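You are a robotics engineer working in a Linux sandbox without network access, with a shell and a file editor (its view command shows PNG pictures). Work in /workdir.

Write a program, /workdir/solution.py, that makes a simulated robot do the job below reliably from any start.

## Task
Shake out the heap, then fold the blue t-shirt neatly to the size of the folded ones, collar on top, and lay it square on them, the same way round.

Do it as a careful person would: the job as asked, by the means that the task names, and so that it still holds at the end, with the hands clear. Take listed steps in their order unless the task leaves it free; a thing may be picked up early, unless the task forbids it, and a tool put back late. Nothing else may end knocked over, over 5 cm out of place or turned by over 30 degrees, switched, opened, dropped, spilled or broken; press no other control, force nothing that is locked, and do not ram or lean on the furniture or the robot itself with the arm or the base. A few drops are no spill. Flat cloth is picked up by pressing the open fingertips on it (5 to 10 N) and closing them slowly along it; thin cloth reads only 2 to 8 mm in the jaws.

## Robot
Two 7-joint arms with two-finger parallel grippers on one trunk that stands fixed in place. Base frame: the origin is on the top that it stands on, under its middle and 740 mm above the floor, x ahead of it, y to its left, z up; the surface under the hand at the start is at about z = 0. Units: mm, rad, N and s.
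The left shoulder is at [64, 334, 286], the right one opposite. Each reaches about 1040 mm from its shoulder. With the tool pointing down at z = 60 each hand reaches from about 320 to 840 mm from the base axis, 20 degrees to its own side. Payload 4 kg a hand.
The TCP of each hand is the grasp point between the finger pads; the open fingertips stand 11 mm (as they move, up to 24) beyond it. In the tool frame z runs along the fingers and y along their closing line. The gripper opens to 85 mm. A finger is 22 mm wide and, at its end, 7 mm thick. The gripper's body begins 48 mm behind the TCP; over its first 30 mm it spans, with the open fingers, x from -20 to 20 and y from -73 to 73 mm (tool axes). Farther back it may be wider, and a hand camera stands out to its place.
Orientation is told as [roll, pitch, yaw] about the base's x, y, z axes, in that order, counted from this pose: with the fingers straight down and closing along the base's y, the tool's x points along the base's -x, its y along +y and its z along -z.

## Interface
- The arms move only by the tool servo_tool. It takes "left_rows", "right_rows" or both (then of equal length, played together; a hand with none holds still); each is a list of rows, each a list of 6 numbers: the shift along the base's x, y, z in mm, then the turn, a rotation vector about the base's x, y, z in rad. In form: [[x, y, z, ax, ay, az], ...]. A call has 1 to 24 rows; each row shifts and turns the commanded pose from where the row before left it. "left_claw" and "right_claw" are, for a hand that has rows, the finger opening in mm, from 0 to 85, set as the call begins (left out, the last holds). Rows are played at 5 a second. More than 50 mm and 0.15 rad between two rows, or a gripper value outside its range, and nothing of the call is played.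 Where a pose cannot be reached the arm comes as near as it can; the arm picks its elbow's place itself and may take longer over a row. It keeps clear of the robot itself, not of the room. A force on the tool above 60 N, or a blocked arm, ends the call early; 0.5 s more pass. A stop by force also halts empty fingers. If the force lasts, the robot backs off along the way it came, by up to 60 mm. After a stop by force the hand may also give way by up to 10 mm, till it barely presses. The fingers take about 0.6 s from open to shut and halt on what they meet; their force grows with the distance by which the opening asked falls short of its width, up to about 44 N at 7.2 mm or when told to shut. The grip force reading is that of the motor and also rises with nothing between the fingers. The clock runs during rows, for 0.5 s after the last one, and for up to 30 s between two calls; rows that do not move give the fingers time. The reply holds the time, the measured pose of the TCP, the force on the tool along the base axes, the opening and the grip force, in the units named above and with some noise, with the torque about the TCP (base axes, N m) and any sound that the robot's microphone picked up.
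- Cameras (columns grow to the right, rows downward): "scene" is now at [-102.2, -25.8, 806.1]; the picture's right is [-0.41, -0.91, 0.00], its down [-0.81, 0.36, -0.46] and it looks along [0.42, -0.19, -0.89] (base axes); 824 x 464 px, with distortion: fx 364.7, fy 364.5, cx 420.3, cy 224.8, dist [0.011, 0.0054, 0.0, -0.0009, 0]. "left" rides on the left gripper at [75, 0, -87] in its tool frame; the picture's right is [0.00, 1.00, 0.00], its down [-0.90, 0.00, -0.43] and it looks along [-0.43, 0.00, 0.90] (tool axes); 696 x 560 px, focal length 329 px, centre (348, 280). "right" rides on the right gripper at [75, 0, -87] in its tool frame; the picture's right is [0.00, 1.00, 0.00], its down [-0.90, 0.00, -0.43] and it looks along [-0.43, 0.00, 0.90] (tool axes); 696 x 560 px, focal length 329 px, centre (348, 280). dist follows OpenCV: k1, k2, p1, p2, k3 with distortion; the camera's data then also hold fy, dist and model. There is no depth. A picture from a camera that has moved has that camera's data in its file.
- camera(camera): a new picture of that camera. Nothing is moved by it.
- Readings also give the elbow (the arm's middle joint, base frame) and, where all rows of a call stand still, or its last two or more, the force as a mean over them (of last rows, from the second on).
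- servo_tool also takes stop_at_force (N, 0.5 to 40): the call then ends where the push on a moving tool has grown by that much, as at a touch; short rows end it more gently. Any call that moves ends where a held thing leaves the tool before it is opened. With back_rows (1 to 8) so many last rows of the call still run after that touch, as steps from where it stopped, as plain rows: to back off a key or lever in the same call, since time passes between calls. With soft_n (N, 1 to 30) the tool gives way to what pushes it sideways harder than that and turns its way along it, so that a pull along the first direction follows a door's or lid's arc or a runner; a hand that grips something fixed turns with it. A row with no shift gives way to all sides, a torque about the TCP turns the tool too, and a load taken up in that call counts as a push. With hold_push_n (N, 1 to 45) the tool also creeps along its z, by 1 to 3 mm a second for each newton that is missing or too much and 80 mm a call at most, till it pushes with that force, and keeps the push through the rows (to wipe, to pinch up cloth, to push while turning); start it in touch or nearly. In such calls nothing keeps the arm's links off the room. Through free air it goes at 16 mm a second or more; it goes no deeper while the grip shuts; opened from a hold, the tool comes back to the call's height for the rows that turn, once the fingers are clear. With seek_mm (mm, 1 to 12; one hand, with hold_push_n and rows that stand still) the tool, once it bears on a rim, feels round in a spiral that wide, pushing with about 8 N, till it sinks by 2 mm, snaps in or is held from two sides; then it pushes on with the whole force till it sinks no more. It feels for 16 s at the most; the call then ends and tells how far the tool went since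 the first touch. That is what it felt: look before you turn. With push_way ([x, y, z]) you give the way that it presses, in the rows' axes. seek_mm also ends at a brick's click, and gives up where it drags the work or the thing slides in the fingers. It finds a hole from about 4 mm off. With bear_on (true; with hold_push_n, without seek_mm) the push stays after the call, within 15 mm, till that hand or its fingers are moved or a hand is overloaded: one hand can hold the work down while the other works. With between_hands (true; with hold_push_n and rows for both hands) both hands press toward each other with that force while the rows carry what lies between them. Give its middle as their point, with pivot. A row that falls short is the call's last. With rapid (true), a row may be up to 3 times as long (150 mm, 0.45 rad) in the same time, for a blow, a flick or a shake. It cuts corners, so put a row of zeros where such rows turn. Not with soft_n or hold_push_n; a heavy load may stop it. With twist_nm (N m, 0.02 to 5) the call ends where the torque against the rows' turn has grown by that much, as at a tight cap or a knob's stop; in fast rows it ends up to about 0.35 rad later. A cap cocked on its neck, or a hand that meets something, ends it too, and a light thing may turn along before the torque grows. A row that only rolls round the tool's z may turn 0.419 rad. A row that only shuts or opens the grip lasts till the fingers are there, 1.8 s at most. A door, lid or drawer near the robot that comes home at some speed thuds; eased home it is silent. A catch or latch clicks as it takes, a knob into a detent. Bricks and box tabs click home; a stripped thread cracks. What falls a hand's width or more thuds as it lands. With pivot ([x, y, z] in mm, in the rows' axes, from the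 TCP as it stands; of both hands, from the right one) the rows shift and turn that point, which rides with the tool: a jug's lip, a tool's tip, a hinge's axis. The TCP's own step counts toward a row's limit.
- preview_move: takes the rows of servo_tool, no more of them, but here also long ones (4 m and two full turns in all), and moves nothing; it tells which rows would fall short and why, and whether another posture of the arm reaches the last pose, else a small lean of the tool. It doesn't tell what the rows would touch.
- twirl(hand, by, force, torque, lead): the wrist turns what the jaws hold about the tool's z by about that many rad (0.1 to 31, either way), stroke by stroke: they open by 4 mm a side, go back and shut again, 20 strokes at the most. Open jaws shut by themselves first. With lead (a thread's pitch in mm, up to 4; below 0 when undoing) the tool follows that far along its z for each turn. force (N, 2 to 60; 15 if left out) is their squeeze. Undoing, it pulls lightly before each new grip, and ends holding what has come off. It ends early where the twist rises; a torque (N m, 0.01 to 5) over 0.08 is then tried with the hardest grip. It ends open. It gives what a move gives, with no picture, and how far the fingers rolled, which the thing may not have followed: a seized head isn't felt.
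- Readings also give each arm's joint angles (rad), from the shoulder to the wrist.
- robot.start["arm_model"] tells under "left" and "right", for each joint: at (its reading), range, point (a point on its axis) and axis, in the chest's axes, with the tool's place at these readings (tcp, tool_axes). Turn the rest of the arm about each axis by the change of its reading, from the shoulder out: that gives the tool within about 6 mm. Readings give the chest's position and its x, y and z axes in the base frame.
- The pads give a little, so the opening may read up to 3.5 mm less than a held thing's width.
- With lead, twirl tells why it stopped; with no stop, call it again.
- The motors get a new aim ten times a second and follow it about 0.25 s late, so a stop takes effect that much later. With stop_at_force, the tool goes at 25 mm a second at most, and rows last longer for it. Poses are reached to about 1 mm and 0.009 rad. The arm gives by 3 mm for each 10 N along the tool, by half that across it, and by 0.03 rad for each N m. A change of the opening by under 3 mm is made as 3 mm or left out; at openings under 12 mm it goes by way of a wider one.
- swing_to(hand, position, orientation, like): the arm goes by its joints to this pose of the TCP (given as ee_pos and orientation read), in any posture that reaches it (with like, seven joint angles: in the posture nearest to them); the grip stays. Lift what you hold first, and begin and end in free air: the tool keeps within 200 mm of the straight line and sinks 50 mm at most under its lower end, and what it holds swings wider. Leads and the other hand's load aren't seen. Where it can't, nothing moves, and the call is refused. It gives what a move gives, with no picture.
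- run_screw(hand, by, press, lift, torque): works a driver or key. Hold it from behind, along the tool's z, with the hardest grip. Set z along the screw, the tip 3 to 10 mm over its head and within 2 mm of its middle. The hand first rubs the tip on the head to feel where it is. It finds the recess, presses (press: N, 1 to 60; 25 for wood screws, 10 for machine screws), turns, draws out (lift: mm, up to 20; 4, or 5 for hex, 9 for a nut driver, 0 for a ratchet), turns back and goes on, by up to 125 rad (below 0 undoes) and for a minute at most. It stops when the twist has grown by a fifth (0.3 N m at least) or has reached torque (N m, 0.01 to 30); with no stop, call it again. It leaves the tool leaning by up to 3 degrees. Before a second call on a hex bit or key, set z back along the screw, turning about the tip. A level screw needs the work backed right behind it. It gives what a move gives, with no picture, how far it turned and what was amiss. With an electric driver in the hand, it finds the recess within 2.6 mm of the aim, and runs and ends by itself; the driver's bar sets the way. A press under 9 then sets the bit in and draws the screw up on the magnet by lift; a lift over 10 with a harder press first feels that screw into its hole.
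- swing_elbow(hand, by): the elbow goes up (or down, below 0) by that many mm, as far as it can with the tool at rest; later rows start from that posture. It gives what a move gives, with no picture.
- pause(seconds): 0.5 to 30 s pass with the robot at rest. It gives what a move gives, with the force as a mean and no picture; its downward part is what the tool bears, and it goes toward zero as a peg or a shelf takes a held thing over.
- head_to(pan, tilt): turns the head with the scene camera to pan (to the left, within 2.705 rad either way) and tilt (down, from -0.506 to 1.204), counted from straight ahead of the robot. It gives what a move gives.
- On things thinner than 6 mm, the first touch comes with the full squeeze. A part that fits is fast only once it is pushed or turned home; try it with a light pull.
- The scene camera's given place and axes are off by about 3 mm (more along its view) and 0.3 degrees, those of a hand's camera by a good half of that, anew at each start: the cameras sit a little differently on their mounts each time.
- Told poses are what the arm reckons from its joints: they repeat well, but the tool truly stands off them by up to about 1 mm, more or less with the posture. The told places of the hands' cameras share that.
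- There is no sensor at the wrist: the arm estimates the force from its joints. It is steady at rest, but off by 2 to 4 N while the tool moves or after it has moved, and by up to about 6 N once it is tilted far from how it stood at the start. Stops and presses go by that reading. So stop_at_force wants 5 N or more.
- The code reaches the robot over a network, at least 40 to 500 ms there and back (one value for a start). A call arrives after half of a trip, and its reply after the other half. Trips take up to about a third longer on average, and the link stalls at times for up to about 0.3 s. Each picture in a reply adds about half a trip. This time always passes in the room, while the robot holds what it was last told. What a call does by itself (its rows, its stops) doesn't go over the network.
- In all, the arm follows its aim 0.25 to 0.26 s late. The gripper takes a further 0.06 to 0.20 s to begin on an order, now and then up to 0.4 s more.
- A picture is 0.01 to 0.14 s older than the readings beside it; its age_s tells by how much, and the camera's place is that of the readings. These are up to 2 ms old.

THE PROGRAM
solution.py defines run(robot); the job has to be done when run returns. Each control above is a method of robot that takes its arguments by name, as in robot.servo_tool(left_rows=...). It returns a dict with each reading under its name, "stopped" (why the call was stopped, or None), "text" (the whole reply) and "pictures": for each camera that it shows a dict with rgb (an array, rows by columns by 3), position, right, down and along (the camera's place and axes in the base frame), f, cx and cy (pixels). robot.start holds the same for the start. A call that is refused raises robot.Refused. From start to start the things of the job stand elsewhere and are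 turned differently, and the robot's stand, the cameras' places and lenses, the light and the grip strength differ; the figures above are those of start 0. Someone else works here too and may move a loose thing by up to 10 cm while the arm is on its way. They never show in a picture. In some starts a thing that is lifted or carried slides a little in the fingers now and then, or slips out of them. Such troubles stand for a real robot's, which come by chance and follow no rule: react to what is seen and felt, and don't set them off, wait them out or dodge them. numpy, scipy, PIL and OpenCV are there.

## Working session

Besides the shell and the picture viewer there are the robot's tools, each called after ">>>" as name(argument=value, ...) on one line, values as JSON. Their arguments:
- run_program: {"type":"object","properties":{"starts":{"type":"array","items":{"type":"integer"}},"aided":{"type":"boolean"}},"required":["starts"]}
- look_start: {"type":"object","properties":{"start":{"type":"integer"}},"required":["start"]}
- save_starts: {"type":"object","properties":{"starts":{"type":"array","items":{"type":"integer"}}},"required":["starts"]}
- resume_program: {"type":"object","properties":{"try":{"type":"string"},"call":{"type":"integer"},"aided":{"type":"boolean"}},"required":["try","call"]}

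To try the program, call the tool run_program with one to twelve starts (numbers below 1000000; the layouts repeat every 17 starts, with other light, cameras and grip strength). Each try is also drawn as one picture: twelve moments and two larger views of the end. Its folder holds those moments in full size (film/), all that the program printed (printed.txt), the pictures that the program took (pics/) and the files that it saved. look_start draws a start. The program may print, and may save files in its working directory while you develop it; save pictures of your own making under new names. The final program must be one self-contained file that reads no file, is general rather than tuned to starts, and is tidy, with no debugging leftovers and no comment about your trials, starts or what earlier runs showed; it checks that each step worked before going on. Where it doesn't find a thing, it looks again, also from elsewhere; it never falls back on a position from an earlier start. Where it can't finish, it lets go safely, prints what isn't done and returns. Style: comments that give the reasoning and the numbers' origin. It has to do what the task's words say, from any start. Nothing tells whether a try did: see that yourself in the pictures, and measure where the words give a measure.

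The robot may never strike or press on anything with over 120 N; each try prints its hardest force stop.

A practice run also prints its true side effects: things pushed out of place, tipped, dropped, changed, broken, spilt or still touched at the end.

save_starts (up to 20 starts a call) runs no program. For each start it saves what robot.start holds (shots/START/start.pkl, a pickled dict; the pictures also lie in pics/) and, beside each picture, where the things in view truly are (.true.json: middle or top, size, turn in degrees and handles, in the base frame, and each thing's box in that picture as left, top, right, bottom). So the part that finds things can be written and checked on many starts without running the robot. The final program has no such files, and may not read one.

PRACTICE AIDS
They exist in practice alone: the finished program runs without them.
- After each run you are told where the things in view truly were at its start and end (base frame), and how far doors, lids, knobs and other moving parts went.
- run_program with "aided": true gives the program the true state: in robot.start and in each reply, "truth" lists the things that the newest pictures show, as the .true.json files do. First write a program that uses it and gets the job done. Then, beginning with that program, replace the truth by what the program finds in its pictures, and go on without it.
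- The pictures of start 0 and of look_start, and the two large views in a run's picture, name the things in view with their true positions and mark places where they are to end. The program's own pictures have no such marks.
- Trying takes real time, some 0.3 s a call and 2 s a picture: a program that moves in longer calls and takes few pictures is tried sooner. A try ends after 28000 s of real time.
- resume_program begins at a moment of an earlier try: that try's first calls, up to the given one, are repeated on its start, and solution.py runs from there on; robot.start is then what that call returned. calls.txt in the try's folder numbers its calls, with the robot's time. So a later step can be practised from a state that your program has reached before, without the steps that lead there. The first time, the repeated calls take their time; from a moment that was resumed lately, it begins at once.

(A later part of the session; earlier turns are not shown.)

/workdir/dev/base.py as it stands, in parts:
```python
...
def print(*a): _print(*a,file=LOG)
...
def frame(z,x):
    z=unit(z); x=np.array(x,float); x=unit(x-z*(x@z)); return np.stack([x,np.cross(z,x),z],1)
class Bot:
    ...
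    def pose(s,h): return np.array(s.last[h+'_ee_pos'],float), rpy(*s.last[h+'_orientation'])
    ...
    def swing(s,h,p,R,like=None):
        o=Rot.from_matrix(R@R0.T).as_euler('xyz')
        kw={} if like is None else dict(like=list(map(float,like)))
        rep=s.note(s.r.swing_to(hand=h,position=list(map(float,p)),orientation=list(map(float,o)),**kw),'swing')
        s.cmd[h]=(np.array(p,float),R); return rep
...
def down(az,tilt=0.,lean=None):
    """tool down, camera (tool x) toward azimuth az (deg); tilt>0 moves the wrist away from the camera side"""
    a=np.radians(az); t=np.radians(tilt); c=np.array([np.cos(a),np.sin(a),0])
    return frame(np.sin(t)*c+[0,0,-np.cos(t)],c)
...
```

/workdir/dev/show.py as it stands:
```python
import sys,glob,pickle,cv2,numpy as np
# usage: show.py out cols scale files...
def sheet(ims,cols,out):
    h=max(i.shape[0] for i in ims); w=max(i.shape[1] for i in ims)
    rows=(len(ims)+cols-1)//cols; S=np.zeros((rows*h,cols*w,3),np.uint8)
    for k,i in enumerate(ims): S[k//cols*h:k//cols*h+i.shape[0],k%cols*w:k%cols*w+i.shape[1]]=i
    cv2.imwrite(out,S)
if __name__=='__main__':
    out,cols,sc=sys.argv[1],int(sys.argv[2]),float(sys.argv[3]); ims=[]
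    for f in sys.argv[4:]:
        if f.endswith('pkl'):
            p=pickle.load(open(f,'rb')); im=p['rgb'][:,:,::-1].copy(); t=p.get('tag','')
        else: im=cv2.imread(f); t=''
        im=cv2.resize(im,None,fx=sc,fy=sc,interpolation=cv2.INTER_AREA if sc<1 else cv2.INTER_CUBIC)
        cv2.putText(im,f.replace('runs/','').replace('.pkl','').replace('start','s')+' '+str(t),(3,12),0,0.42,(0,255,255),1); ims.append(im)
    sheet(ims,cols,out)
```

```bash
cd /workdir; cut -c1-120 runs/010_start0/log.txt | sed '/^cam/,+1d'; python3 dev/show.py /tmp/a.png 3 0.7 runs/010_start0/p*.pkl
```

```text
start t 120.0 real 157 stop None
     left [449.1, -13.5, 477.2] [0.0, 0.78, 1.569] F [1.3, 1.0, -0.5] open 4.7 44.0 [-0.213, 0.305, -0.749, 1.319, -0.50
     right [449.0, -305.5, 478.7] [0.003, 0.785, -1.571] F [-0.5, -1.8, -0.8] open 3.9 10.2 [-0.934, 0.367, -0.728, 1.24
     truth [[457.0, -303.0, 442.0], [454.0, -26.0, 432.0], [477.0, -3.0, 136.0], [452.0, -314.0, 105.0]] [397.0, -77.0, 
 t 121.1 real 163 stop None
     left [450.2, -14.5, 480.5] [0.0, 0.78, 1.567] F [1.4, 1.3, -0.9] open 4.7 43.1 [-0.206, 0.309, -0.747, 1.306, -0.49
     right [450.7, -304.9, 479.8] [0.005, 0.785, -1.571] F [-1.7, -2.9, -0.5] open 3.9 9.9 [-0.927, 0.37, -0.728, 1.232,
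     truth [[459.0, -303.0, 443.0], [455.0, -27.0, 436.0], [474.0, -2.0, 140.0], [454.0, -310.0, 106.0]] [399.0, -73.0, 
 t 122.1 real 168 stop None
     left [449.6, -9.1, 480.1] [0.0, 0.78, 1.569] F [1.8, 1.0, 0.2] open 4.7 43.8 [-0.223, 0.302, -0.747, 1.314, -0.508,
     right [450.3, -310.6, 479.9] [0.003, 0.785, -1.571] F [-1.0, -1.2, -0.9] open 3.9 9.7 [-0.934, 0.377, -0.724, 1.223
     truth [[459.0, -308.0, 443.0], [455.0, -22.0, 435.0], [472.0, 7.0, 139.0], [456.0, -314.0, 107.0]] [402.0, -78.0, 7
 t 123.8 real 178 stop None
     left [449.3, -3.1, 479.5] [0.0, 0.78, 1.567] F [2.5, 0.0, 0.2] open 4.7 43.7 [-0.241, 0.297, -0.747, 1.321, -0.515,
     right [450.1, -317.0, 479.5] [0.003, 0.787, -1.571] F [-1.4, -0.5, -0.1] open 3.9 9.8 [-0.941, 0.384, -0.721, 1.215
     truth [[458.0, -315.0, 443.0], [455.0, -16.0, 435.0], [466.0, 16.0, 139.0], [456.0, -313.0, 107.0]] [412.0, -78.0, 
 t 125.2 real 187 stop None
     left [449.8, 2.8, 480.3] [0.002, 0.782, 1.569] F [2.9, -1.2, 0.7] open 4.7 44.3 [-0.258, 0.293, -0.747, 1.325, -0.5
     right [450.0, -322.2, 479.6] [0.005, 0.787, -1.569] F [-1.7, 2.6, -0.7] open 3.9 10.0 [-0.946, 0.389, -0.719, 1.208
     truth [[458.0, -320.0, 442.0], [455.0, -10.0, 435.0], [462.0, 23.0, 139.0], [458.0, -310.0, 108.0]] [417.0, -76.0, 
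 t 126.7 real 196 stop None
     left [449.1, 7.1, 480.2] [0.0, 0.784, 1.567] F [2.1, -3.6, -0.2] open 4.7 43.9 [-0.272, 0.29, -0.747, 1.33, -0.532,
     right [450.3, -327.6, 479.4] [0.007, 0.787, -1.567] F [-1.6, 3.8, -0.6] open 3.5 10.0 [-0.951, 0.398, -0.717, 1.196
     truth [[457.0, -325.0, 442.0], [454.0, -5.0, 435.0], [460.0, 34.0, 140.0], [461.0, -305.0, 106.0]] [425.0, -70.0, 7
 t 128.1 real 205 stop None
     left [449.1, 12.1, 480.0] [0.0, 0.785, 1.567] F [3.2, -6.3, 0.0] open 4.7 43.9 [-0.286, 0.286, -0.747, 1.335, -0.53
     right [450.2, -332.1, 479.8] [0.005, 0.791, -1.567] F [-1.5, 6.5, -0.4] open 3.5 10.2 [-0.955, 0.405, -0.716, 1.187
     truth [[456.0, -329.0, 442.0], [453.0, 0.0, 435.0], [453.0, 44.0, 139.0], [461.0, -309.0, 109.0]] [437.0, -68.0, 75
shake t 131.1 real 221 stop None
     left [448.0, 12.2, 480.8] [0.007, 0.785, 1.567] F [2.5, -6.2, -0.4] open 4.7 43.3 [-0.295, 0.291, -0.763, 1.332, -0
     right [450.2, -331.7, 480.3] [0.002, 0.789, -1.567] F [-2.0, 4.9, 0.2] open 3.5 9.9 [-0.953, 0.408, -0.721, 1.183, 
     truth [[456.0, -329.0, 443.0], [446.0, -3.0, 437.0], [319.0, 40.0, 164.0], [398.0, -298.0, 107.0]] [371.0, -67.0, 8
```

View /tmp/a.png

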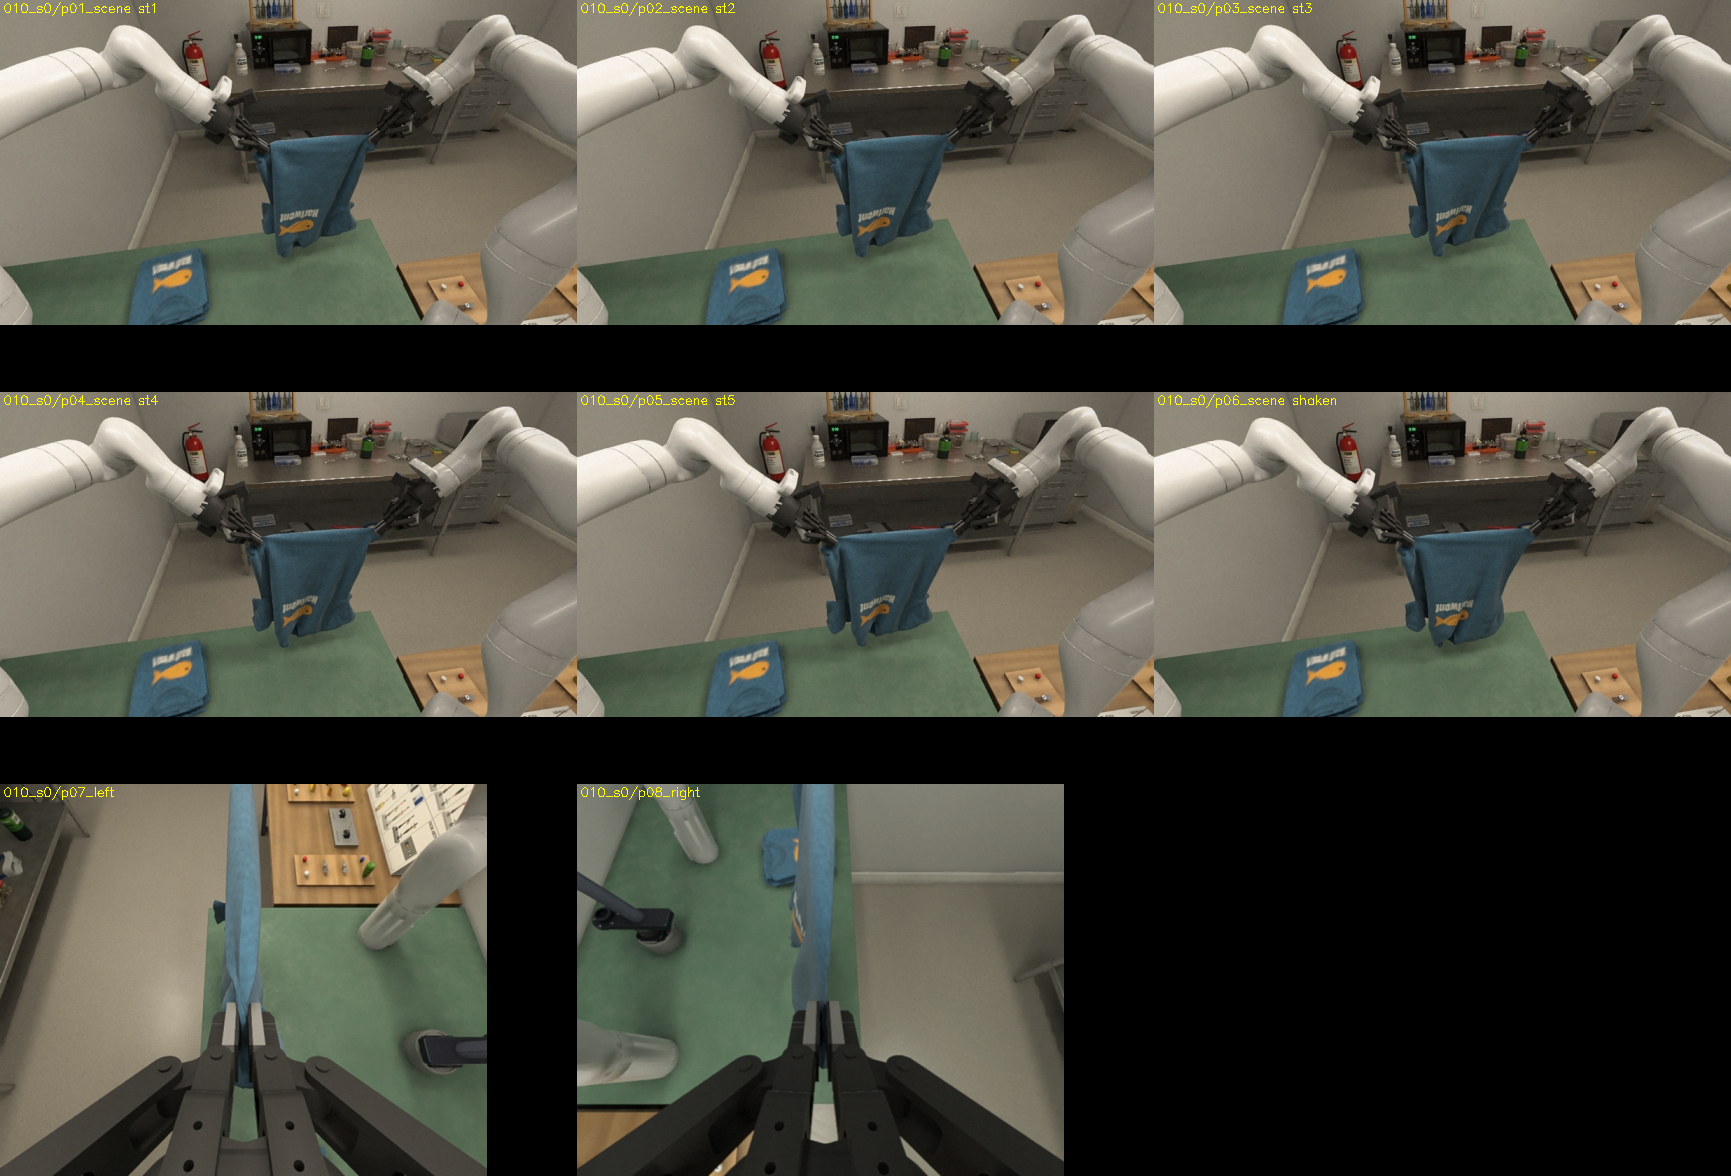

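```bash
cd /workdir; cat > dev/e9.py <<'E'
LIKE=[-0.5,0.5,-0.5,1.5,-0.3,1.3,1.6]
def prev(b,h,pts):
    cur=b.pose(h); rows=[]
    for p,R in pts:
        rows.append(list(map(float,np.r_[np.array(p)-cur[0],Rot.from_matrix(R@cur[1].T).as_rotvec()]))); cur=(np.array(p),R)
    r=b.r.preview_move(**{h+'_rows':rows}); return r
def lean(wx,wy,cam):
    return frame([-wx,-wy,-1],cam)
def run(robot):
    b=Bot(robot)
    b.swing('left',[450,200,300],down(-90,20),LIKE)
    b.swing('right',[420,-330,300],down(90,20),LIKE)
    r=prev(b,'right',[([130,-290,410],down(90,30))]); print({k:v for k,v in r.items()})
    def t(h,p,w,cam):
        R=lean(*w,cam)
        r=prev(b,h,[([p[0]+60,p[1],max(p[2],120)],R),(p,R)])
        print(h,p,w,'::',r['text'][:230].replace('\n',' | '))
    for p in ([110,-290,410],[140,-290,410],[170,-290,410],[140,-290,300],[200,-290,330]):
        for w in ((0.6,0),(1,0),(1,-0.7),(1.7,-1),(0.5,-1)): t('right',p,w,[0,1,0])
    for p in ([130,-300,28],[160,-300,28],[190,-310,28],[220,-310,28],[130,-260,28],[160,-380,28],[130,-170,28],[250,-310,28]):
        for w in ((0.4,0),(0.7,0),(1,0),(0.6,-0.4),(0.5,0.5)): t('right',p,w,[-w[0],-w[1],0])
    for p in ([130,-300,28],[160,-300,28],[130,-250,28],[130,-170,28],[90,-170,28],[130,-30,28],[110,20,28],[130,-30,410],[160,-30,28]):
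        for w in ((0,0.01),(0,0.5),(0.4,0.4)): t('left',p,w,[-w[0],-w[1],0])
E
cat dev/base.py dev/e9.py > solution.py
```

```text
(no output)
```

>>> run_program(starts=[0])

```text
start 0: the program ran to its end; ended at 46 s after 95 calls; force stops 0; side effects: none; picture: runs/011_start0/film.png
truly, at the start (base frame, mm): blue t-shirt middle [231.0, -206.0, 36.0], its own corners (two of the hem, then the upper outer ends) [[226.0, -132.0, 1.0], [256.0, -178.0, 2.0], [241.0, -306.0, 1.0], [162.0, -161.0, 5.0]], the middle of its top edge [223.0, -239.0, 52.0], 17% lying open; white bead middle [245.0, -540.0, 23.0], turned 90.0 degrees; red bead middle [245.0, -600.0, 23.0], turned 90.0 degrees; lure propeller middle [183.0, -570.0, 26.0], turned 90.0 degrees; lure parts board middle [150.0, -570.0, 14.0], turned 90.0 degrees; striped lure body middle [57.0, -540.0, 36.0], turned 90.0 degrees
truly, at the end (base frame, mm): blue t-shirt middle [231.0, -206.0, 36.0], its own corners (two of the hem, then the upper outer ends) [[226.0, -132.0, 1.0], [256.0, -178.0, 2.0], [241.0, -306.0, 1.0], [162.0, -161.0, 5.0]], the middle of its top edge [223.0, -239.0, 52.0], 17% lying open; folded blue t-shirt middle [379.0, 307.0, 31.0], turned 100.0 degrees; folded blue t-shirt middle [368.0, 295.0, 10.0], turned 98.0 degrees; white bead middle [245.0, -540.0, 23.0], turned 90.0 degrees; red bead middle [245.0, -600.0, 23.0], turned 90.0 degrees; lure propeller middle [183.0, -570.0, 26.0], turned 90.0 degrees
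```

```bash
cd /workdir; cut -c1-260 runs/011_start0/log.txt | tail -n +7
```

```text
swing t 17.9 real 10 stop None
     left [449.6, 199.8, 299.7] [0.0, 0.35, 1.569] F [2.6, -0.5, -1.3] open 85.0 0.0 [-0.353, 0.271, -0.529, 1.672, -0.229, 1.189, 1.497]
     right [419.6, -329.9, 300.6] [-0.003, 0.349, -1.578] F [-0.8, -2.0, -0.1] open 85.0 0.0 [-0.709, 0.23, -0.52, 1.716, -0.237, 1.304, 1.833]
{'stopped': None, 'text': 'every row is in reach', 'every row is in reach': '', 'pictures': {}}
right [110, -290, 410] (0.6, 0) :: every row is in reach
right [110, -290, 410] (1, 0) :: every row is in reach
right [110, -290, 410] (1, -0.7) :: every row is in reach
right [110, -290, 410] (1.7, -1) :: every row is in reach
right [110, -290, 410] (0.5, -1) :: every row is in reach
right [140, -290, 410] (0.6, 0) :: every row is in reach
right [140, -290, 410] (1, 0) :: every row is in reach
right [140, -290, 410] (1, -0.7) :: every row is in reach
right [140, -290, 410] (1.7, -1) :: every row is in reach
right [140, -290, 410] (0.5, -1) :: every row is in reach
right [170, -290, 410] (0.6, 0) :: every row is in reach
right [170, -290, 410] (1, 0) :: right hand would fall short: row 1 (row 1: joint 6 at its end (1 is at the shoulder); short by 23.0 mm and 0.087 rad; another posture of the arm reaches the last pose)
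right [170, -290, 410] (1, -0.7) :: every row is in reach
right [170, -290, 410] (1.7, -1) :: every row is in reach
right [170, -290, 410] (0.5, -1) :: every row is in reach
right [140, -290, 300] (0.6, 0) :: every row is in reach
right [140, -290, 300] (1, 0) :: every row is in reach
right [140, -290, 300] (1, -0.7) :: right hand would fall short: row 2 (row 2: the arm would meet the robot's body; short by 15.0 mm and 0.0 rad; no clear posture reaches the last pose from here; it does with the tool turned by [-0.192, 0.0, 0.192] rad about t
right [140, -290, 300] (1.7, -1) :: every row is in reach
right [140, -290, 300] (0.5, -1) :: right hand would fall short: row 2 (row 2: the arm would meet the robot's body; short by 26.0 mm and 0.0 rad; another posture of the arm reaches the last pose)
right [200, -290, 330] (0.6, 0) :: every row is in reach
right [200, -290, 330] (1, 0) :: every row is in reach
right [200, -290, 330] (1, -0.7) :: every row is in reach
right [200, -290, 330] (1.7, -1) :: every row is in reach
right [200, -290, 330] (0.5, -1) :: every row is in reach
right [130, -300, 28] (0.4, 0) :: right hand would fall short: row 2 (row 2: joint 4 at its end (1 is at the shoulder); short by 63.0 mm and 0.0 rad; no clear posture reaches the last pose from here; it does with the tool turned by [-0.489, 0.0, 0.192] rad abo
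right [130, -300, 28] (0.7, 0) :: right hand would fall short: row 2 (row 2: the arm would meet the robot's body; short by 14.0 mm and 0.0 rad; no clear posture reaches the last pose from here; it does with the tool turned by [-0.209, 0.0, 0.157] rad about the
right [130, -300, 28] (1, 0) :: every row is in reach
right [130, -300, 28] (0.6, -0.4) :: right hand would fall short: row 2 (row 2: the arm would meet the robot's body; short by 52.0 mm and 0.0 rad; no clear posture reaches the last pose from here)
right [130, -300, 28] (0.5, 0.5) :: right hand would fall short: row 2 (row 2: the arm would meet the robot's body; short by 12.0 mm and 0.0 rad; no clear posture reaches the last pose from here; it does with the tool turned by [-0.244, 0.017, 0.105] rad about
right [160, -300, 28] (0.4, 0) :: right hand would fall short: row 2 (row 2: joint 4 at its end (1 is at the shoulder); short by 23.0 mm and 0.0 rad; no clear posture reaches the last pose from here; it does with the tool turned by [-0.244, 0.0, 0.105] rad abo
right [160, -300, 28] (0.7, 0) :: every row is in reach
right [160, -300, 28] (1, 0) :: every row is in reach
right [160, -300, 28] (0.6, -0.4) :: every row is in reach
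right [160, -300, 28] (0.5, 0.5) :: every row is in reach
right [190, -310, 28] (0.4, 0) :: every row is in reach
right [190, -310, 28] (0.7, 0) :: every row is in reach
right [190, -310, 28] (1, 0) :: every row is in reach
right [190, -310, 28] (0.6, -0.4) :: every row is in reach
right [190, -310, 28] (0.5, 0.5) :: every row is in reach
right [220, -310, 28] (0.4, 0) :: every row is in reach
right [220, -310, 28] (0.7, 0) :: every row is in reach
right [220, -310, 28] (1, 0) :: every row is in reach
right [220, -310, 28] (0.6, -0.4) :: every row is in reach
right [220, -310, 28] (0.5, 0.5) :: every row is in reach
right [130, -260, 28] (0.4, 0) :: right hand would fall short: row 2 (row 2: joint 4 at its end (1 is at the shoulder); short by 52.0 mm and 0.0 rad; no clear posture reaches the last pose from here; it does with the tool turned by [-0.244, 0.0, 0.105] rad abo
right [130, -260, 28] (0.7, 0) :: every row is in reach
right [130, -260, 28] (1, 0) :: every row is in reach
right [130, -260, 28] (0.6, -0.4) :: right hand would fall short: row 2 (row 2: the arm would meet the robot's body; short by 35.0 mm and 0.0 rad; no clear posture reaches the last pose from here)
right [130, -260, 28] (0.5, 0.5) :: every row is in reach
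right [160, -380, 28] (0.4, 0) :: right hand would fall short: row 2 (row 2: joint 4 at its end (1 is at the shoulder); short by 22.0 mm and 0.0 rad; no clear posture reaches the last pose from here; it does with the tool turned by [-0.175, 0.192, 0.07] rad ab
right [160, -380, 28] (0.7, 0) :: every row is in reach
right [160, -380, 28] (1, 0) :: every row is in reach
right [160, -380, 28] (0.6, -0.4) :: every row is in reach
right [160, -380, 28] (0.5, 0.5) :: every row is in reach
right [130, -170, 28] (0.4, 0) :: every row is in reach
right [130, -170, 28] (0.7, 0) :: every row is in reach
right [130, -170, 28] (1, 0) :: every row is in reach
right [130, -170, 28] (0.6, -0.4) :: right hand would fall short: row 2 (row 2: joint 4 at its end (1 is at the shoulder); short by 17.0 mm and 0.0 rad; no clear posture reaches the last pose from here; it does with the tool turned by [-0.175, 0.122, 0.157] ra
right [130, -170, 28] (0.5, 0.5) :: every row is in reach
right [250, -310, 28] (0.4, 0) :: every row is in reach
right [250, -310, 28] (0.7, 0) :: every row is in reach
right [250, -310, 28] (1, 0) :: every row is in reach
right [250, -310, 28] (0.6, -0.4) :: every row is in reach
right [250, -310, 28] (0.5, 0.5) :: every row is in reach
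left [130, -300, 28] (0, 0.01) :: left hand would fall short: row 2 (row 2: the arm would meet the robot's body; short by 107.0 mm and 0.0 rad; no clear posture reaches the last pose from here)
left [130, -300, 28] (0, 0.5) :: left hand would fall short: row 2 (row 2: the arm would meet the robot's body; short by 84.0 mm and 0.0 rad; no clear posture reaches the last pose from here)
left [130, -300, 28] (0.4, 0.4) :: left hand would fall short: row 2 (row 2: the arm would meet the robot's body; short by 34.0 mm and 0.0 rad; no clear posture reaches the last pose from here; it does with the tool turned by [-0.244, 0.017, 0.087] rad about t
left [160, -300, 28] (0, 0.01) :: left hand would fall short: row 2 (row 2: the arm would meet the robot's body; short by 52.0 mm and 0.0 rad; no clear posture reaches the last pose from here)
left [160, -300, 28] (0, 0.5) :: left hand would fall short: row 2 (row 2: the arm would meet the robot's body; short by 29.0 mm and 0.0 rad; no clear posture reaches the last pose from here; it does with the tool turned by [-0.367, 0.332, -0.157] rad about th
left [160, -300, 28] (0.4, 0.4) :: every row is in reach
left [130, -250, 28] (0, 0.01) :: left hand would fall short: row 2 (row 2: the arm would meet the other arm; short by 56.0 mm and 0.0 rad; no clear posture reaches the last pose from here; it does with the tool turned by [-0.262, 0.0, 0.0] rad about the base 
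left [130, -250, 28] (0, 0.5) :: every row is in reach
left [130, -250, 28] (0.4, 0.4) :: every row is in reach
left [130, -170, 28] (0, 0.01) :: every row is in reach
left [130, -170, 28] (0, 0.5) :: every row is in reach
left [130, -170, 28] (0.4, 0.4) :: every row is in reach
left [90, -170, 28] (0, 0.01) :: every row is in reach
left [90, -170, 28] (0, 0.5) :: every row is in reach
left [90, -170, 28] (0.4, 0.4) :: every row is in reach
left [130, -30, 28] (0, 0.01) :: every row is in reach
left [130, -30, 28] (0, 0.5) :: every row is in reach
left [130, -30, 28] (0.4, 0.4) :: every row is in reach
left [110, 20, 28] (0, 0.01) :: every row is in reach
left [110, 20, 28] (0, 0.5) :: left hand would fall short: row 1, 2 (row 1: joint 4 at its end (1 is at the shoulder); short by 9.0 mm and 0.0 rad; no clear posture reaches the last pose from here; it does with the tool turned by [0.192, 0.175, -0.087] rad abo
left [110, 20, 28] (0.4, 0.4) :: every row is in reach
left [130, -30, 410] (0, 0.01) :: every row is in reach
left [130, -30, 410] (0, 0.5) :: every row is in reach
left [130, -30, 410] (0.4, 0.4) :: every row is in reach
left [160, -30, 28] (0, 0.01) :: every row is in reach
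left [160, -30, 28] (0, 0.5) :: every row is in reach
left [160, -30, 28] (0.4, 0.4) :: every row is in reach
```

```bash
cd /workdir; cat > /tmp/c.py <<'E'
import pickle,glob,cv2,numpy as np
P=np.zeros((600,1200,3),np.uint8)
fs=[(pickle.load(open(f'shots/{i}/start.pkl','rb'))['pictures'][c]['rgb'],i,c) for i in range(17) for c in('scene','left','right')]
fs+=[(pickle.load(open(f,'rb'))['rgb'],f[5:],'') for f in sorted(glob.glob('runs/00[569]_start0/p*.pkl'))[::2]]
for im,i,c in fs:
    L=np.log(cv2.GaussianBlur(im.astype(np.float32),(0,0),1.2)+4)
    u=L[...,2]-L[...,0]; v=L[...,2]-L[...,1]; g=L[...,1]-L[...,0]
    br=L.mean(2)>np.log(25)
    bl=(u>0.45)&(v>0.03)&br; gr=(g>0.15)&(v<-0.04)&br; gy=(np.abs(g)<0.12)&(np.abs(v)<0.2)&(L.mean(2)>np.log(90))
    f=lambda m:'%.2f %.2f'%(np.median(g[m]),np.median(v[m])) if m.sum()>200 else '  -    -  '
    print(str(i)[:22],c,'blue',f(bl),'green',f(gr),'grey',f(gy))
E
python3 /tmp/c.py | awk 'NR%2==1 || NR>51'
```

```text
0 scene blue 0.36 0.13 green 0.17 -0.23 grey -0.04 -0.11
0 right blue 0.37 0.13 green 0.22 -0.22 grey -0.03 -0.15
1 left blue 0.38 0.21 green 0.18 -0.14 grey -0.05 -0.07
2 scene blue 0.43 0.20 green 0.25 -0.15 grey 0.02 -0.07
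2 right blue 0.36 0.17 green 0.21 -0.17 grey -0.04 -0.09
3 left blue 0.36 0.18 green 0.20 -0.16 grey -0.04 -0.09
4 scene blue 0.38 0.16 green 0.20 -0.19 grey -0.00 -0.07
4 right blue 0.35 0.14 green 0.20 -0.21 grey -0.05 -0.12
5 left blue 0.41 0.20 green 0.21 -0.11 grey -0.01 -0.05
6 scene blue 0.37 0.17 green 0.18 -0.18 grey -0.03 -0.06
6 right blue 0.32 0.15 green 0.17 -0.21 grey -0.08 -0.13
7 left blue 0.39 0.19 green 0.21 -0.16 grey -0.03 -0.09
8 scene blue 0.39 0.20 green 0.20 -0.15 grey -0.01 -0.04
8 right blue 0.35 0.16 green 0.20 -0.19 grey -0.05 -0.11
9 left blue 0.34 0.16 green 0.16 -0.20 grey -0.09 -0.11
10 scene blue 0.37 0.13 green 0.17 -0.24 grey -0.04 -0.12
10 right blue   -    -   green 0.24 -0.21 grey 0.01 -0.13
11 left blue 0.35 0.16 green 0.17 -0.19 grey -0.07 -0.11
12 scene blue 0.37 0.17 green 0.19 -0.18 grey -0.03 -0.07
12 right blue   -    -   green   -    -   grey 0.07 0.04
13 left blue 0.36 0.17 green 0.17 -0.17 grey -0.06 -0.12
14 scene blue 0.44 0.23 green 0.26 -0.12 grey 0.05 -0.01
14 right blue 0.34 0.16 green 0.19 -0.18 grey -0.06 -0.11
15 left blue 0.33 0.20 green 0.16 -0.15 grey -0.08 -0.08
16 scene blue 0.40 0.20 green 0.21 -0.15 grey -0.00 -0.04
16 right blue 0.35 0.17 green 0.21 -0.17 grey -0.04 -0.10
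005_start0/p01_scene.p  blue 0.36 0.13 green 0.17 -0.23 grey -0.05 -0.12
005_start0/p03_right.p  blue 0.41 0.13 green 0.23 -0.22 grey 0.00 -0.09
005_start0/p05_left.pk  blue 0.37 0.12 green 0.17 -0.23 grey -0.04 -0.12
005_start0/p07_scene.p  blue 0.36 0.13 green 0.17 -0.23 grey -0.05 -0.12
005_start0/p09_right.p  blue 0.37 0.13 green 0.23 -0.22 grey 0.01 -0.10
005_start0/p11_scene.p  blue 0.36 0.13 green 0.17 -0.23 grey -0.05 -0.12
006_start0/p02_left.pk  blue 0.37 0.12 green 0.17 -0.24 grey -0.05 -0.12
006_start0/p04_scene.p  blue 0.36 0.13 green 0.17 -0.23 grey -0.05 -0.12
006_start0/p06_scene.p  blue 0.35 0.13 green 0.17 -0.23 grey -0.05 -0.12
006_start0/p08_left.pk  blue   -    -   green 0.18 -0.24 grey -0.04 -0.12
009_start0/p01_scene.p  blue 0.34 0.13 green 0.17 -0.23 grey -0.05 -0.12
009_start0/p03_right.p  blue 0.36 0.13 green 0.21 -0.22 grey -0.03 -0.15
```

```bash
cd /workdir; ls; ls dev runs; cat dev/base.py; cat dev/geo.py; cat dev/show.py
```

```text
dev
pics
runs
shots
solution.py
start0
dev:
base.py
e1.py
e2.py
e3.py
e4.py
e5.py
e6.py
e7.py
e8.py
e9.py
geo.py
kin.py
show.py

runs:
002_start9
003_start0
004_start0
004_start1
004_start12
004_start5
005_start0
006_start0
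007_start0
008_start0
009_start0
010_start0
011_start0
import time, pickle
import numpy as np, cv2
from scipy.spatial.transform import Rotation as Rot, Slerp
LOG=open('log.txt','w',buffering=1)
_print=print
def print(*a): _print(*a,file=LOG)
R0=np.diag([-1.,1.,-1.])
def rpy(r=0,p=0,y=0): return Rot.from_euler('xyz',[r,p,y]).as_matrix()@R0
def unit(v): v=np.array(v,float); return v/np.linalg.norm(v)
def frame(z,x):
    z=unit(z); x=np.array(x,float); x=unit(x-z*(x@z)); return np.stack([x,np.cross(z,x),z],1)
class Bot:
    def __init__(s,robot):
        s.r=robot; s.last=robot.start; s.n=0; s.truth=None
        s.cmd={h:s.pose(h) for h in('left','right')}
        s.note(robot.start,'start')
    def pose(s,h): return np.array(s.last[h+'_ee_pos'],float), rpy(*s.last[h+'_orientation'])
    def note(s,rep,tag=''):
        s.last=rep if 'left_ee_pos' in rep else s.last
        print(tag,'t',rep.get('time_s'),'real %.0f'%(time.time()-T0),'stop',rep.get('stopped'))
        for h in('left','right'):
            if h+'_ee_pos' in rep: print('    ',h,rep[h+'_ee_pos'],rep[h+'_orientation'],'F',rep[h+'_ft_force'],'open',rep[h+'_opening'],rep[h+'_grip_force'],rep[h+'_joint angles'])
        for l in rep['text'].split('\n'):
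            if not l.startswith(('left_','right_','chest','head','time_s','truth','taken','left joints','right joints')) and l.strip(): print('     >>',l[:300])
        for t in rep.get('truth') or []:
            if t['name']=='blue t-shirt':
                s.truth=t; print('     truth',t['own_corners'],t['neck'],t['lies_open'])
        return rep
    def path(s,left=None,right=None,claw={},step=45.,tag='',**kw):
        """left/right: list of (pos,R) waypoints, equal length"""
        W={h:w for h,w in(('left',left),('right',right)) if w is not None}
        cur={}
        for h in W:
            m=s.pose(h); c=s.cmd[h]
            ok=np.linalg.norm(m[0]-c[0])<4 and Rot.from_matrix(m[1]@c[1].T).magnitude()<0.03
            cur[h]=c if ok else m
        rows={h:[] for h in W}
        for i in range(len(next(iter(W.values())))):
            n=1; D={}
            for h in W:
                p,R=W[h][i]; R=cur[h][1] if R is None else R
                dp=np.array(p,float)-cur[h][0]; dr=Rot.from_matrix(R@cur[h][1].T).as_rotvec()
                D[h]=(dp,dr); cur[h]=(np.array(p,float),R)
                n=max(n,int(np.ceil(np.linalg.norm(dp)/step)),int(np.ceil(np.linalg.norm(dr)/(0.42 if kw.get('rapid') else 0.14))))
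            for h in W: rows[h]+=[list(map(float,np.r_[D[h][0],D[h][1]]/n))]*n
        s.cmd.update(cur)
        N=len(next(iter(rows.values())))
        for k in range(0,N,24):
            a={h+'_rows':rows[h][k:k+24] for h in W}
            a.update({h+'_claw':c for h,c in claw.items()})
            rep=s.note(s.r.servo_tool(**a,**kw),tag)
            if rep['stopped']: break
        for h in W:
            e=np.linalg.norm(s.pose(h)[0]-cur[h][0])
            if e>5: print('     SHORT',h,e)
        return rep
    def go(s,h,p,R=None,claw=None,**kw):
        return s.path(**{h:[(p,R)]},claw={} if claw is None else {h:claw},**kw)
    def swing(s,h,p,R,like=None):
        o=Rot.from_matrix(R@R0.T).as_euler('xyz')
        kw={} if like is None else dict(like=list(map(float,like)))
        rep=s.note(s.r.swing_to(hand=h,position=list(map(float,p)),orientation=list(map(float,o)),**kw),'swing')
        s.cmd[h]=(np.array(p,float),R); return rep
    def grip(s,h,c,n=1,**kw):
        return s.note(s.r.servo_tool(**{h+'_rows':[[0]*6]*n,h+'_claw':c},**kw),'grip')
    def snap(s,c,tag=''):
        rep=s.note(s.r.camera(camera=c),'cam %d %s %s'%(s.n+1,c,tag))
        p=rep['pictures'][c]; s.n+=1
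        pickle.dump(dict(p,truth=s.truth,tag=tag,hands={h:s.pose(h) for h in('left','right')}),open(f'p{s.n:02d}_{c}.pkl','wb'))
        return p
    def head(s,p,t): return s.note(s.r.head_to(pan=p,tilt=t),'head')
T0=time.time()
def down(az,tilt=0.,lean=None):
    """tool down, camera (tool x) toward azimuth az (deg); tilt>0 moves the wrist away from the camera side"""
    a=np.radians(az); t=np.radians(tilt); c=np.array([np.cos(a),np.sin(a),0])
    return frame(np.sin(t)*c+[0,0,-np.cos(t)],c)
def pinch(b,T,op=40,push=6,z0=22):
    """T: hand->(xy,R)"""
    b.path(**{h:[([*p[:2],70],R),([*p[:2],z0],R)] for h,(p,R) in T.items()},claw={h:op for h in T},tag='above')
    rows={h+'_rows':[[0]*6]*5 for h in T}
    b.note(b.r.servo_tool(**rows,hold_push_n=push),'press')
    b.note(b.r.servo_tool(**rows,**{h+'_claw':0 for h in T},hold_push_n=push),'close')
import numpy as np, cv2
def project(p,P):
    P=np.asarray(P,float); d=P-np.asarray(p['position'])
    z=d@np.asarray(p['along']); x=d@np.asarray(p['right'])/z; y=d@np.asarray(p['down'])/z
    if 'dist' in p and p['dist'] is not None:
        k1,k2,p1,p2,k3=p['dist']; r2=x*x+y*y; k=1+k1*r2+k2*r2**2+k3*r2**3
        x,y=x*k+2*p1*x*y+p2*(r2+2*x*x), y*k+p1*(r2+2*y*y)+2*p2*x*y
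    u=p['cx']+p['f']*x; v=p['cy']+p.get('fy',p['f'])*y
    u=np.where(z>0,u,-1e4)
    return np.stack([u,v],-1)
def ortho(p,x0=-400,x1=600,y0=-700,y1=1000,s=1.0,z=0):
    xs=np.arange(x1,x0,-s); ys=np.arange(y1,y0,-s)
    X,Y=np.meshgrid(xs,ys,indexing='ij')
    uv=project(p,np.stack([X,Y,X*0+z],-1)).astype(np.float32)
    return cv2.remap(p['rgb'],uv[...,0],uv[...,1],cv2.INTER_CUBIC)
def grid(im,x0=-400,x1=600,y0=-700,y1=1000,s=1.0,step=100):
    im=im.copy()
    for x in range(int(np.ceil(x0/step))*step,x1+1,step):
        r=int((x1-x)/s); cv2.line(im,(0,r),(8,r),(255,255,0),1); cv2.putText(im,str(x),(10,r+4),0,0.4,(255,255,0),1)
        for y in range(int(np.ceil(y0/step))*step,y1+1,step):
            cv2.circle(im,(int((y1-y)/s),r),1,(255,255,0),-1)
    for y in range(int(np.ceil(y0/step))*step,y1+1,step):
        c=int((y1-y)/s); cv2.putText(im,str(y),(c-12,12),0,0.4,(255,255,0),1)
    return im
import sys,glob,pickle,cv2,numpy as np
# usage: show.py out cols scale files...
def sheet(ims,cols,out):
    h=max(i.shape[0] for i in ims); w=max(i.shape[1] for i in ims)
    rows=(len(ims)+cols-1)//cols; S=np.zeros((rows*h,cols*w,3),np.uint8)
    for k,i in enumerate(ims): S[k//cols*h:k//cols*h+i.shape[0],k%cols*w:k%cols*w+i.shape[1]]=i
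    cv2.imwrite(out,S)
if __name__=='__main__':
    out,cols,sc=sys.argv[1],int(sys.argv[2]),float(sys.argv[3]); ims=[]
    for f in sys.argv[4:]:
        if f.endswith('pkl'):
            p=pickle.load(open(f,'rb')); im=p['rgb'][:,:,::-1].copy(); t=p.get('tag','')
        else: im=cv2.imread(f); t=''
        im=cv2.resize(im,None,fx=sc,fy=sc,interpolation=cv2.INTER_AREA if sc<1 else cv2.INTER_CUBIC)
        cv2.putText(im,f.replace('runs/','').replace('.pkl','').replace('start','s')+' '+str(t),(3,12),0,0.42,(0,255,255),1); ims.append(im)
    sheet(ims,cols,out)
```

```bash
cd /workdir; cat dev/kin.py; for f in dev/e5.py dev/e6.py dev/e7.py dev/e8.py; do echo "#### $f"; cat $f; done
```

```text
import numpy as np, pickle
from scipy.spatial.transform import Rotation as Rot
R0=np.diag([-1.,1.,-1.])
def rpy(r=0,p=0,y=0): return Rot.from_euler('xyz',[r,p,y]).as_matrix()@R0
def rod(a,t):
    K=np.array([[0,-a[2],a[1]],[a[2],0,-a[0]],[-a[1],a[0],0]])
    return np.eye(3)+np.sin(t)*K+(1-np.cos(t))*K@K
class Arm:
    def __init__(s,start,h):
        m=start['arm_model'][h]; c=np.array(start['chest position'])
        s.at=np.array(m['at']); s.rng=np.array(m['range']); s.P=np.array(m['point'])+c
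        s.A=np.array(m['axis']); s.A/=np.linalg.norm(s.A,axis=1)[:,None]
        s.tcp=np.array(m['tcp'])+c; s.R=np.array(m['tool_axes']).T
    def fk(s,q):
        R=np.eye(3); t=np.zeros(3); P=[];A=[]
        for i in range(7):
            P.append(R@s.P[i]+t); A.append(R@s.A[i])
            r=rod(s.A[i],q[i]-s.at[i]); t=t+R@(s.P[i]-r@s.P[i]); R=R@r
        return R@s.tcp+t,R@s.R,np.array(P),np.array(A)
def unit(v): v=np.array(v,float); return v/np.linalg.norm(v)
def frame(z,x):
    z=unit(z); x=np.array(x,float); x=unit(x-z*(x@z)); return np.stack([x,np.cross(z,x),z],1)
def ik(a,p,R,q,it=60):
    q=np.array(q,float)
    for _ in range(it):
        t,r,P,A=a.fk(q)
        e=np.r_[(p-t)/300,Rot.from_matrix(R@r.T).as_rotvec()]
        if np.linalg.norm(e)<1e-4: break
        J=np.vstack([np.cross(A,t-P).T/300,A.T])
        d=J.T@np.linalg.solve(J@J.T+1e-3*np.eye(6),e)
        d*=min(1,0.3/np.abs(d).max())
        q=np.clip(q+d,a.rng[:,0],a.rng[:,1])
    return q,np.linalg.norm(e)
def sols(a,p,R,n=60,seed=0):
    rg=np.random.default_rng(seed); out=[]
    for _ in range(n):
        q,e=ik(a,np.array(p,float),R,rg.uniform(a.rng[:,0],a.rng[:,1])*0.8)
        if e<1e-3: out.append((q,a.fk(q)[2][3]))
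    return out
#### dev/e5.py
def run(robot):
    b=Bot(robot)
    RH={'left':frame([0.45,-0.87,-0.2],[0,0,1]),'right':frame([0.45,0.87,-0.2],[0,0,1])}
    RG={'left':frame([0,-1,-0.15],[0,0,1]),'right':frame([0,1,-0.15],[0,0,1])}
    b.path(left=[([410,-60,820],RH['left'])],right=[([420,-300,450],RG['right'])])
    b.grip('right',85)
    b.go('right',[420,-400,450])
    b.snap('scene','hangS'); b.snap('right','hangS')
    def take(free,k):
        C=np.array(b.truth['own_corners']); P=C[k]+[0,0,12]
        b.go(free,P-130*RG[free][:,2],RG[free],claw=85)
        b.snap(free,'pre')
        C=np.array(b.truth['own_corners']); P=C[k]+[0,0,12]
        b.go(free,P+0*RG[free][:,2])
        b.grip(free,0)
        b.snap(free,'got')
        assert b.last[free+'_opening']>0.5
    take('right',3)
    RL=frame([0,-1,-1],[0,0,1]); RR=frame([0,1,-1],[0,0,1])
    b.path(left=[([480,50,500],RL)],right=[([480,-370,500],RR)])
    b.snap('scene','both')
    b.path(left=[([480,65,500],RL)],right=[([480,-385,500],RR)])
    b.snap('scene','both')
#### dev/e6.py
def run(robot):
    b=Bot(robot)
    RL=frame([0,-1,-1],[0,0,1]); RR=frame([0,1,-1],[0,0,1])
    RL2=frame([-.3,-.5,-1],[0,-1,0]); RR2=frame([-.8,.4,-1],[0,1,0])
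    b.path(left=[([520,70,400],RL),([520,70,320],RL),([260,70,40],RL2)],right=[([520,-390,400],RR),([520,-390,320],RR),([260,-390,40],RR2)])
    b.path(left=[([260,70,45],RL2)],right=[([260,-390,45],RR2)],claw={'left':50,'right':50})
    b.path(left=[([300,110,150],RL2),([420,300,300],down(-90,20))],right=[([320,-420,150],RR2),([480,-520,300],down(90,20))])
    b.head(-0.3,1.05)
    b.snap('scene','laid')
    C=np.array(b.truth['own_corners'])[:2]; C=C[np.argsort(-C[:,1])]
    u=unit(C[1]-C[0]); v=np.array([u[1],-u[0],0]); v*=-np.sign(v[0])
    pl=C[0]+15*u+20*v; pr=C[1]-15*u+20*v
    az=np.degrees(np.arctan2(u[1],u[0]))
    pinch(b,{'left':(pl,down(az,15)),'right':(pr,down(az+180,15))})
    b.snap('left','pinch'); b.snap('right','pinch')
    b.path(left=[([500,-10,100],None),([450,-10,300],down(-90,30)),([450,-10,480],down(-90,45))],right=[([500,-300,100],None),([450,-300,300],down(90,30)),([450,-300,480],down(90,45))])
    b.head(-0.15,0.65)
    b.snap('scene','hem up')
#### dev/e7.py
LIKE=[-0.5,0.5,-0.5,1.5,-0.3,1.3,1.6]
def run(robot):
    b=Bot(robot)
    RL=frame([0,-1,-1],[0,0,1]); RR=frame([0,1,-1],[0,0,1])
    RL2=frame([-.3,-.5,-1],[0,-1,0]); RR2=frame([-.8,.4,-1],[0,1,0])
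    b.path(left=[([470,70,400],RL),([470,70,320],RL),([210,70,50],RL2)],right=[([470,-390,400],RR),([470,-390,320],RR),([210,-390,50],RR2)])
    b.path(left=[([210,70,55],RL2)],right=[([210,-390,55],RR2)],claw={'left':50,'right':50})
    b.path(left=[([300,110,150],RL2),([420,300,300],down(-90,20))],right=[([320,-420,150],RR2),([480,-520,300],down(90,20))])
    b.swing('left',[450,200,300],down(-90,20),LIKE)
    b.head(-0.3,1.05)
    b.snap('scene','laid')
    C=np.array(b.truth['own_corners'])[:2]; C=C[np.argsort(-C[:,1])]
    u=unit(C[1]-C[0]); v=np.array([u[1],-u[0],0]); v*=-np.sign(v[0])
    pl=C[0]+15*u+25*v; pr=C[1]-15*u+25*v
    az=np.degrees(np.arctan2(u[1],u[0]))
    pinch(b,{'left':(pl,down(az,15)),'right':(pr,down(az+180,15))})
    b.snap('left','pinch'); b.snap('right','pinch')
    assert b.last['left_opening']>0.5 and b.last['right_opening']>0.5
    b.path(left=[([480,-15,100],None),([450,-15,300],down(-90,30)),([450,-15,480],down(-90,45))],right=[([480,-305,100],None),([450,-305,300],down(90,30)),([450,-305,480],down(90,45))])
    b.head(-0.15,0.65)
    b.snap('scene','hem up')
#### dev/e8.py
def run(robot):
    b=Bot(robot)
    b.path(left=[([450,-15,480],None)],right=[([450,-305,480],None)],claw={'left':0,'right':0})
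    for k in range(1,7):
        b.path(left=[([450,-15+6*k,480],None)],right=[([450,-305-6*k,480],None)])
        b.snap('scene','st%d'%k)
        if b.last['left_ft_force'][1]-b.last['right_ft_force'][1]<-8: break
    z=[0]*6
    rows=[[60,0,0,0,0,0],[-120,0,0,0,0,0],[120,0,0,0,0,0],[-120,0,0,0,0,0],[60,0,0,0,0,0]]
    b.note(robot.servo_tool(left_rows=rows,right_rows=rows,rapid=True),'shake')
    b.snap('scene','shaken');b.snap('left');b.snap('right')
```

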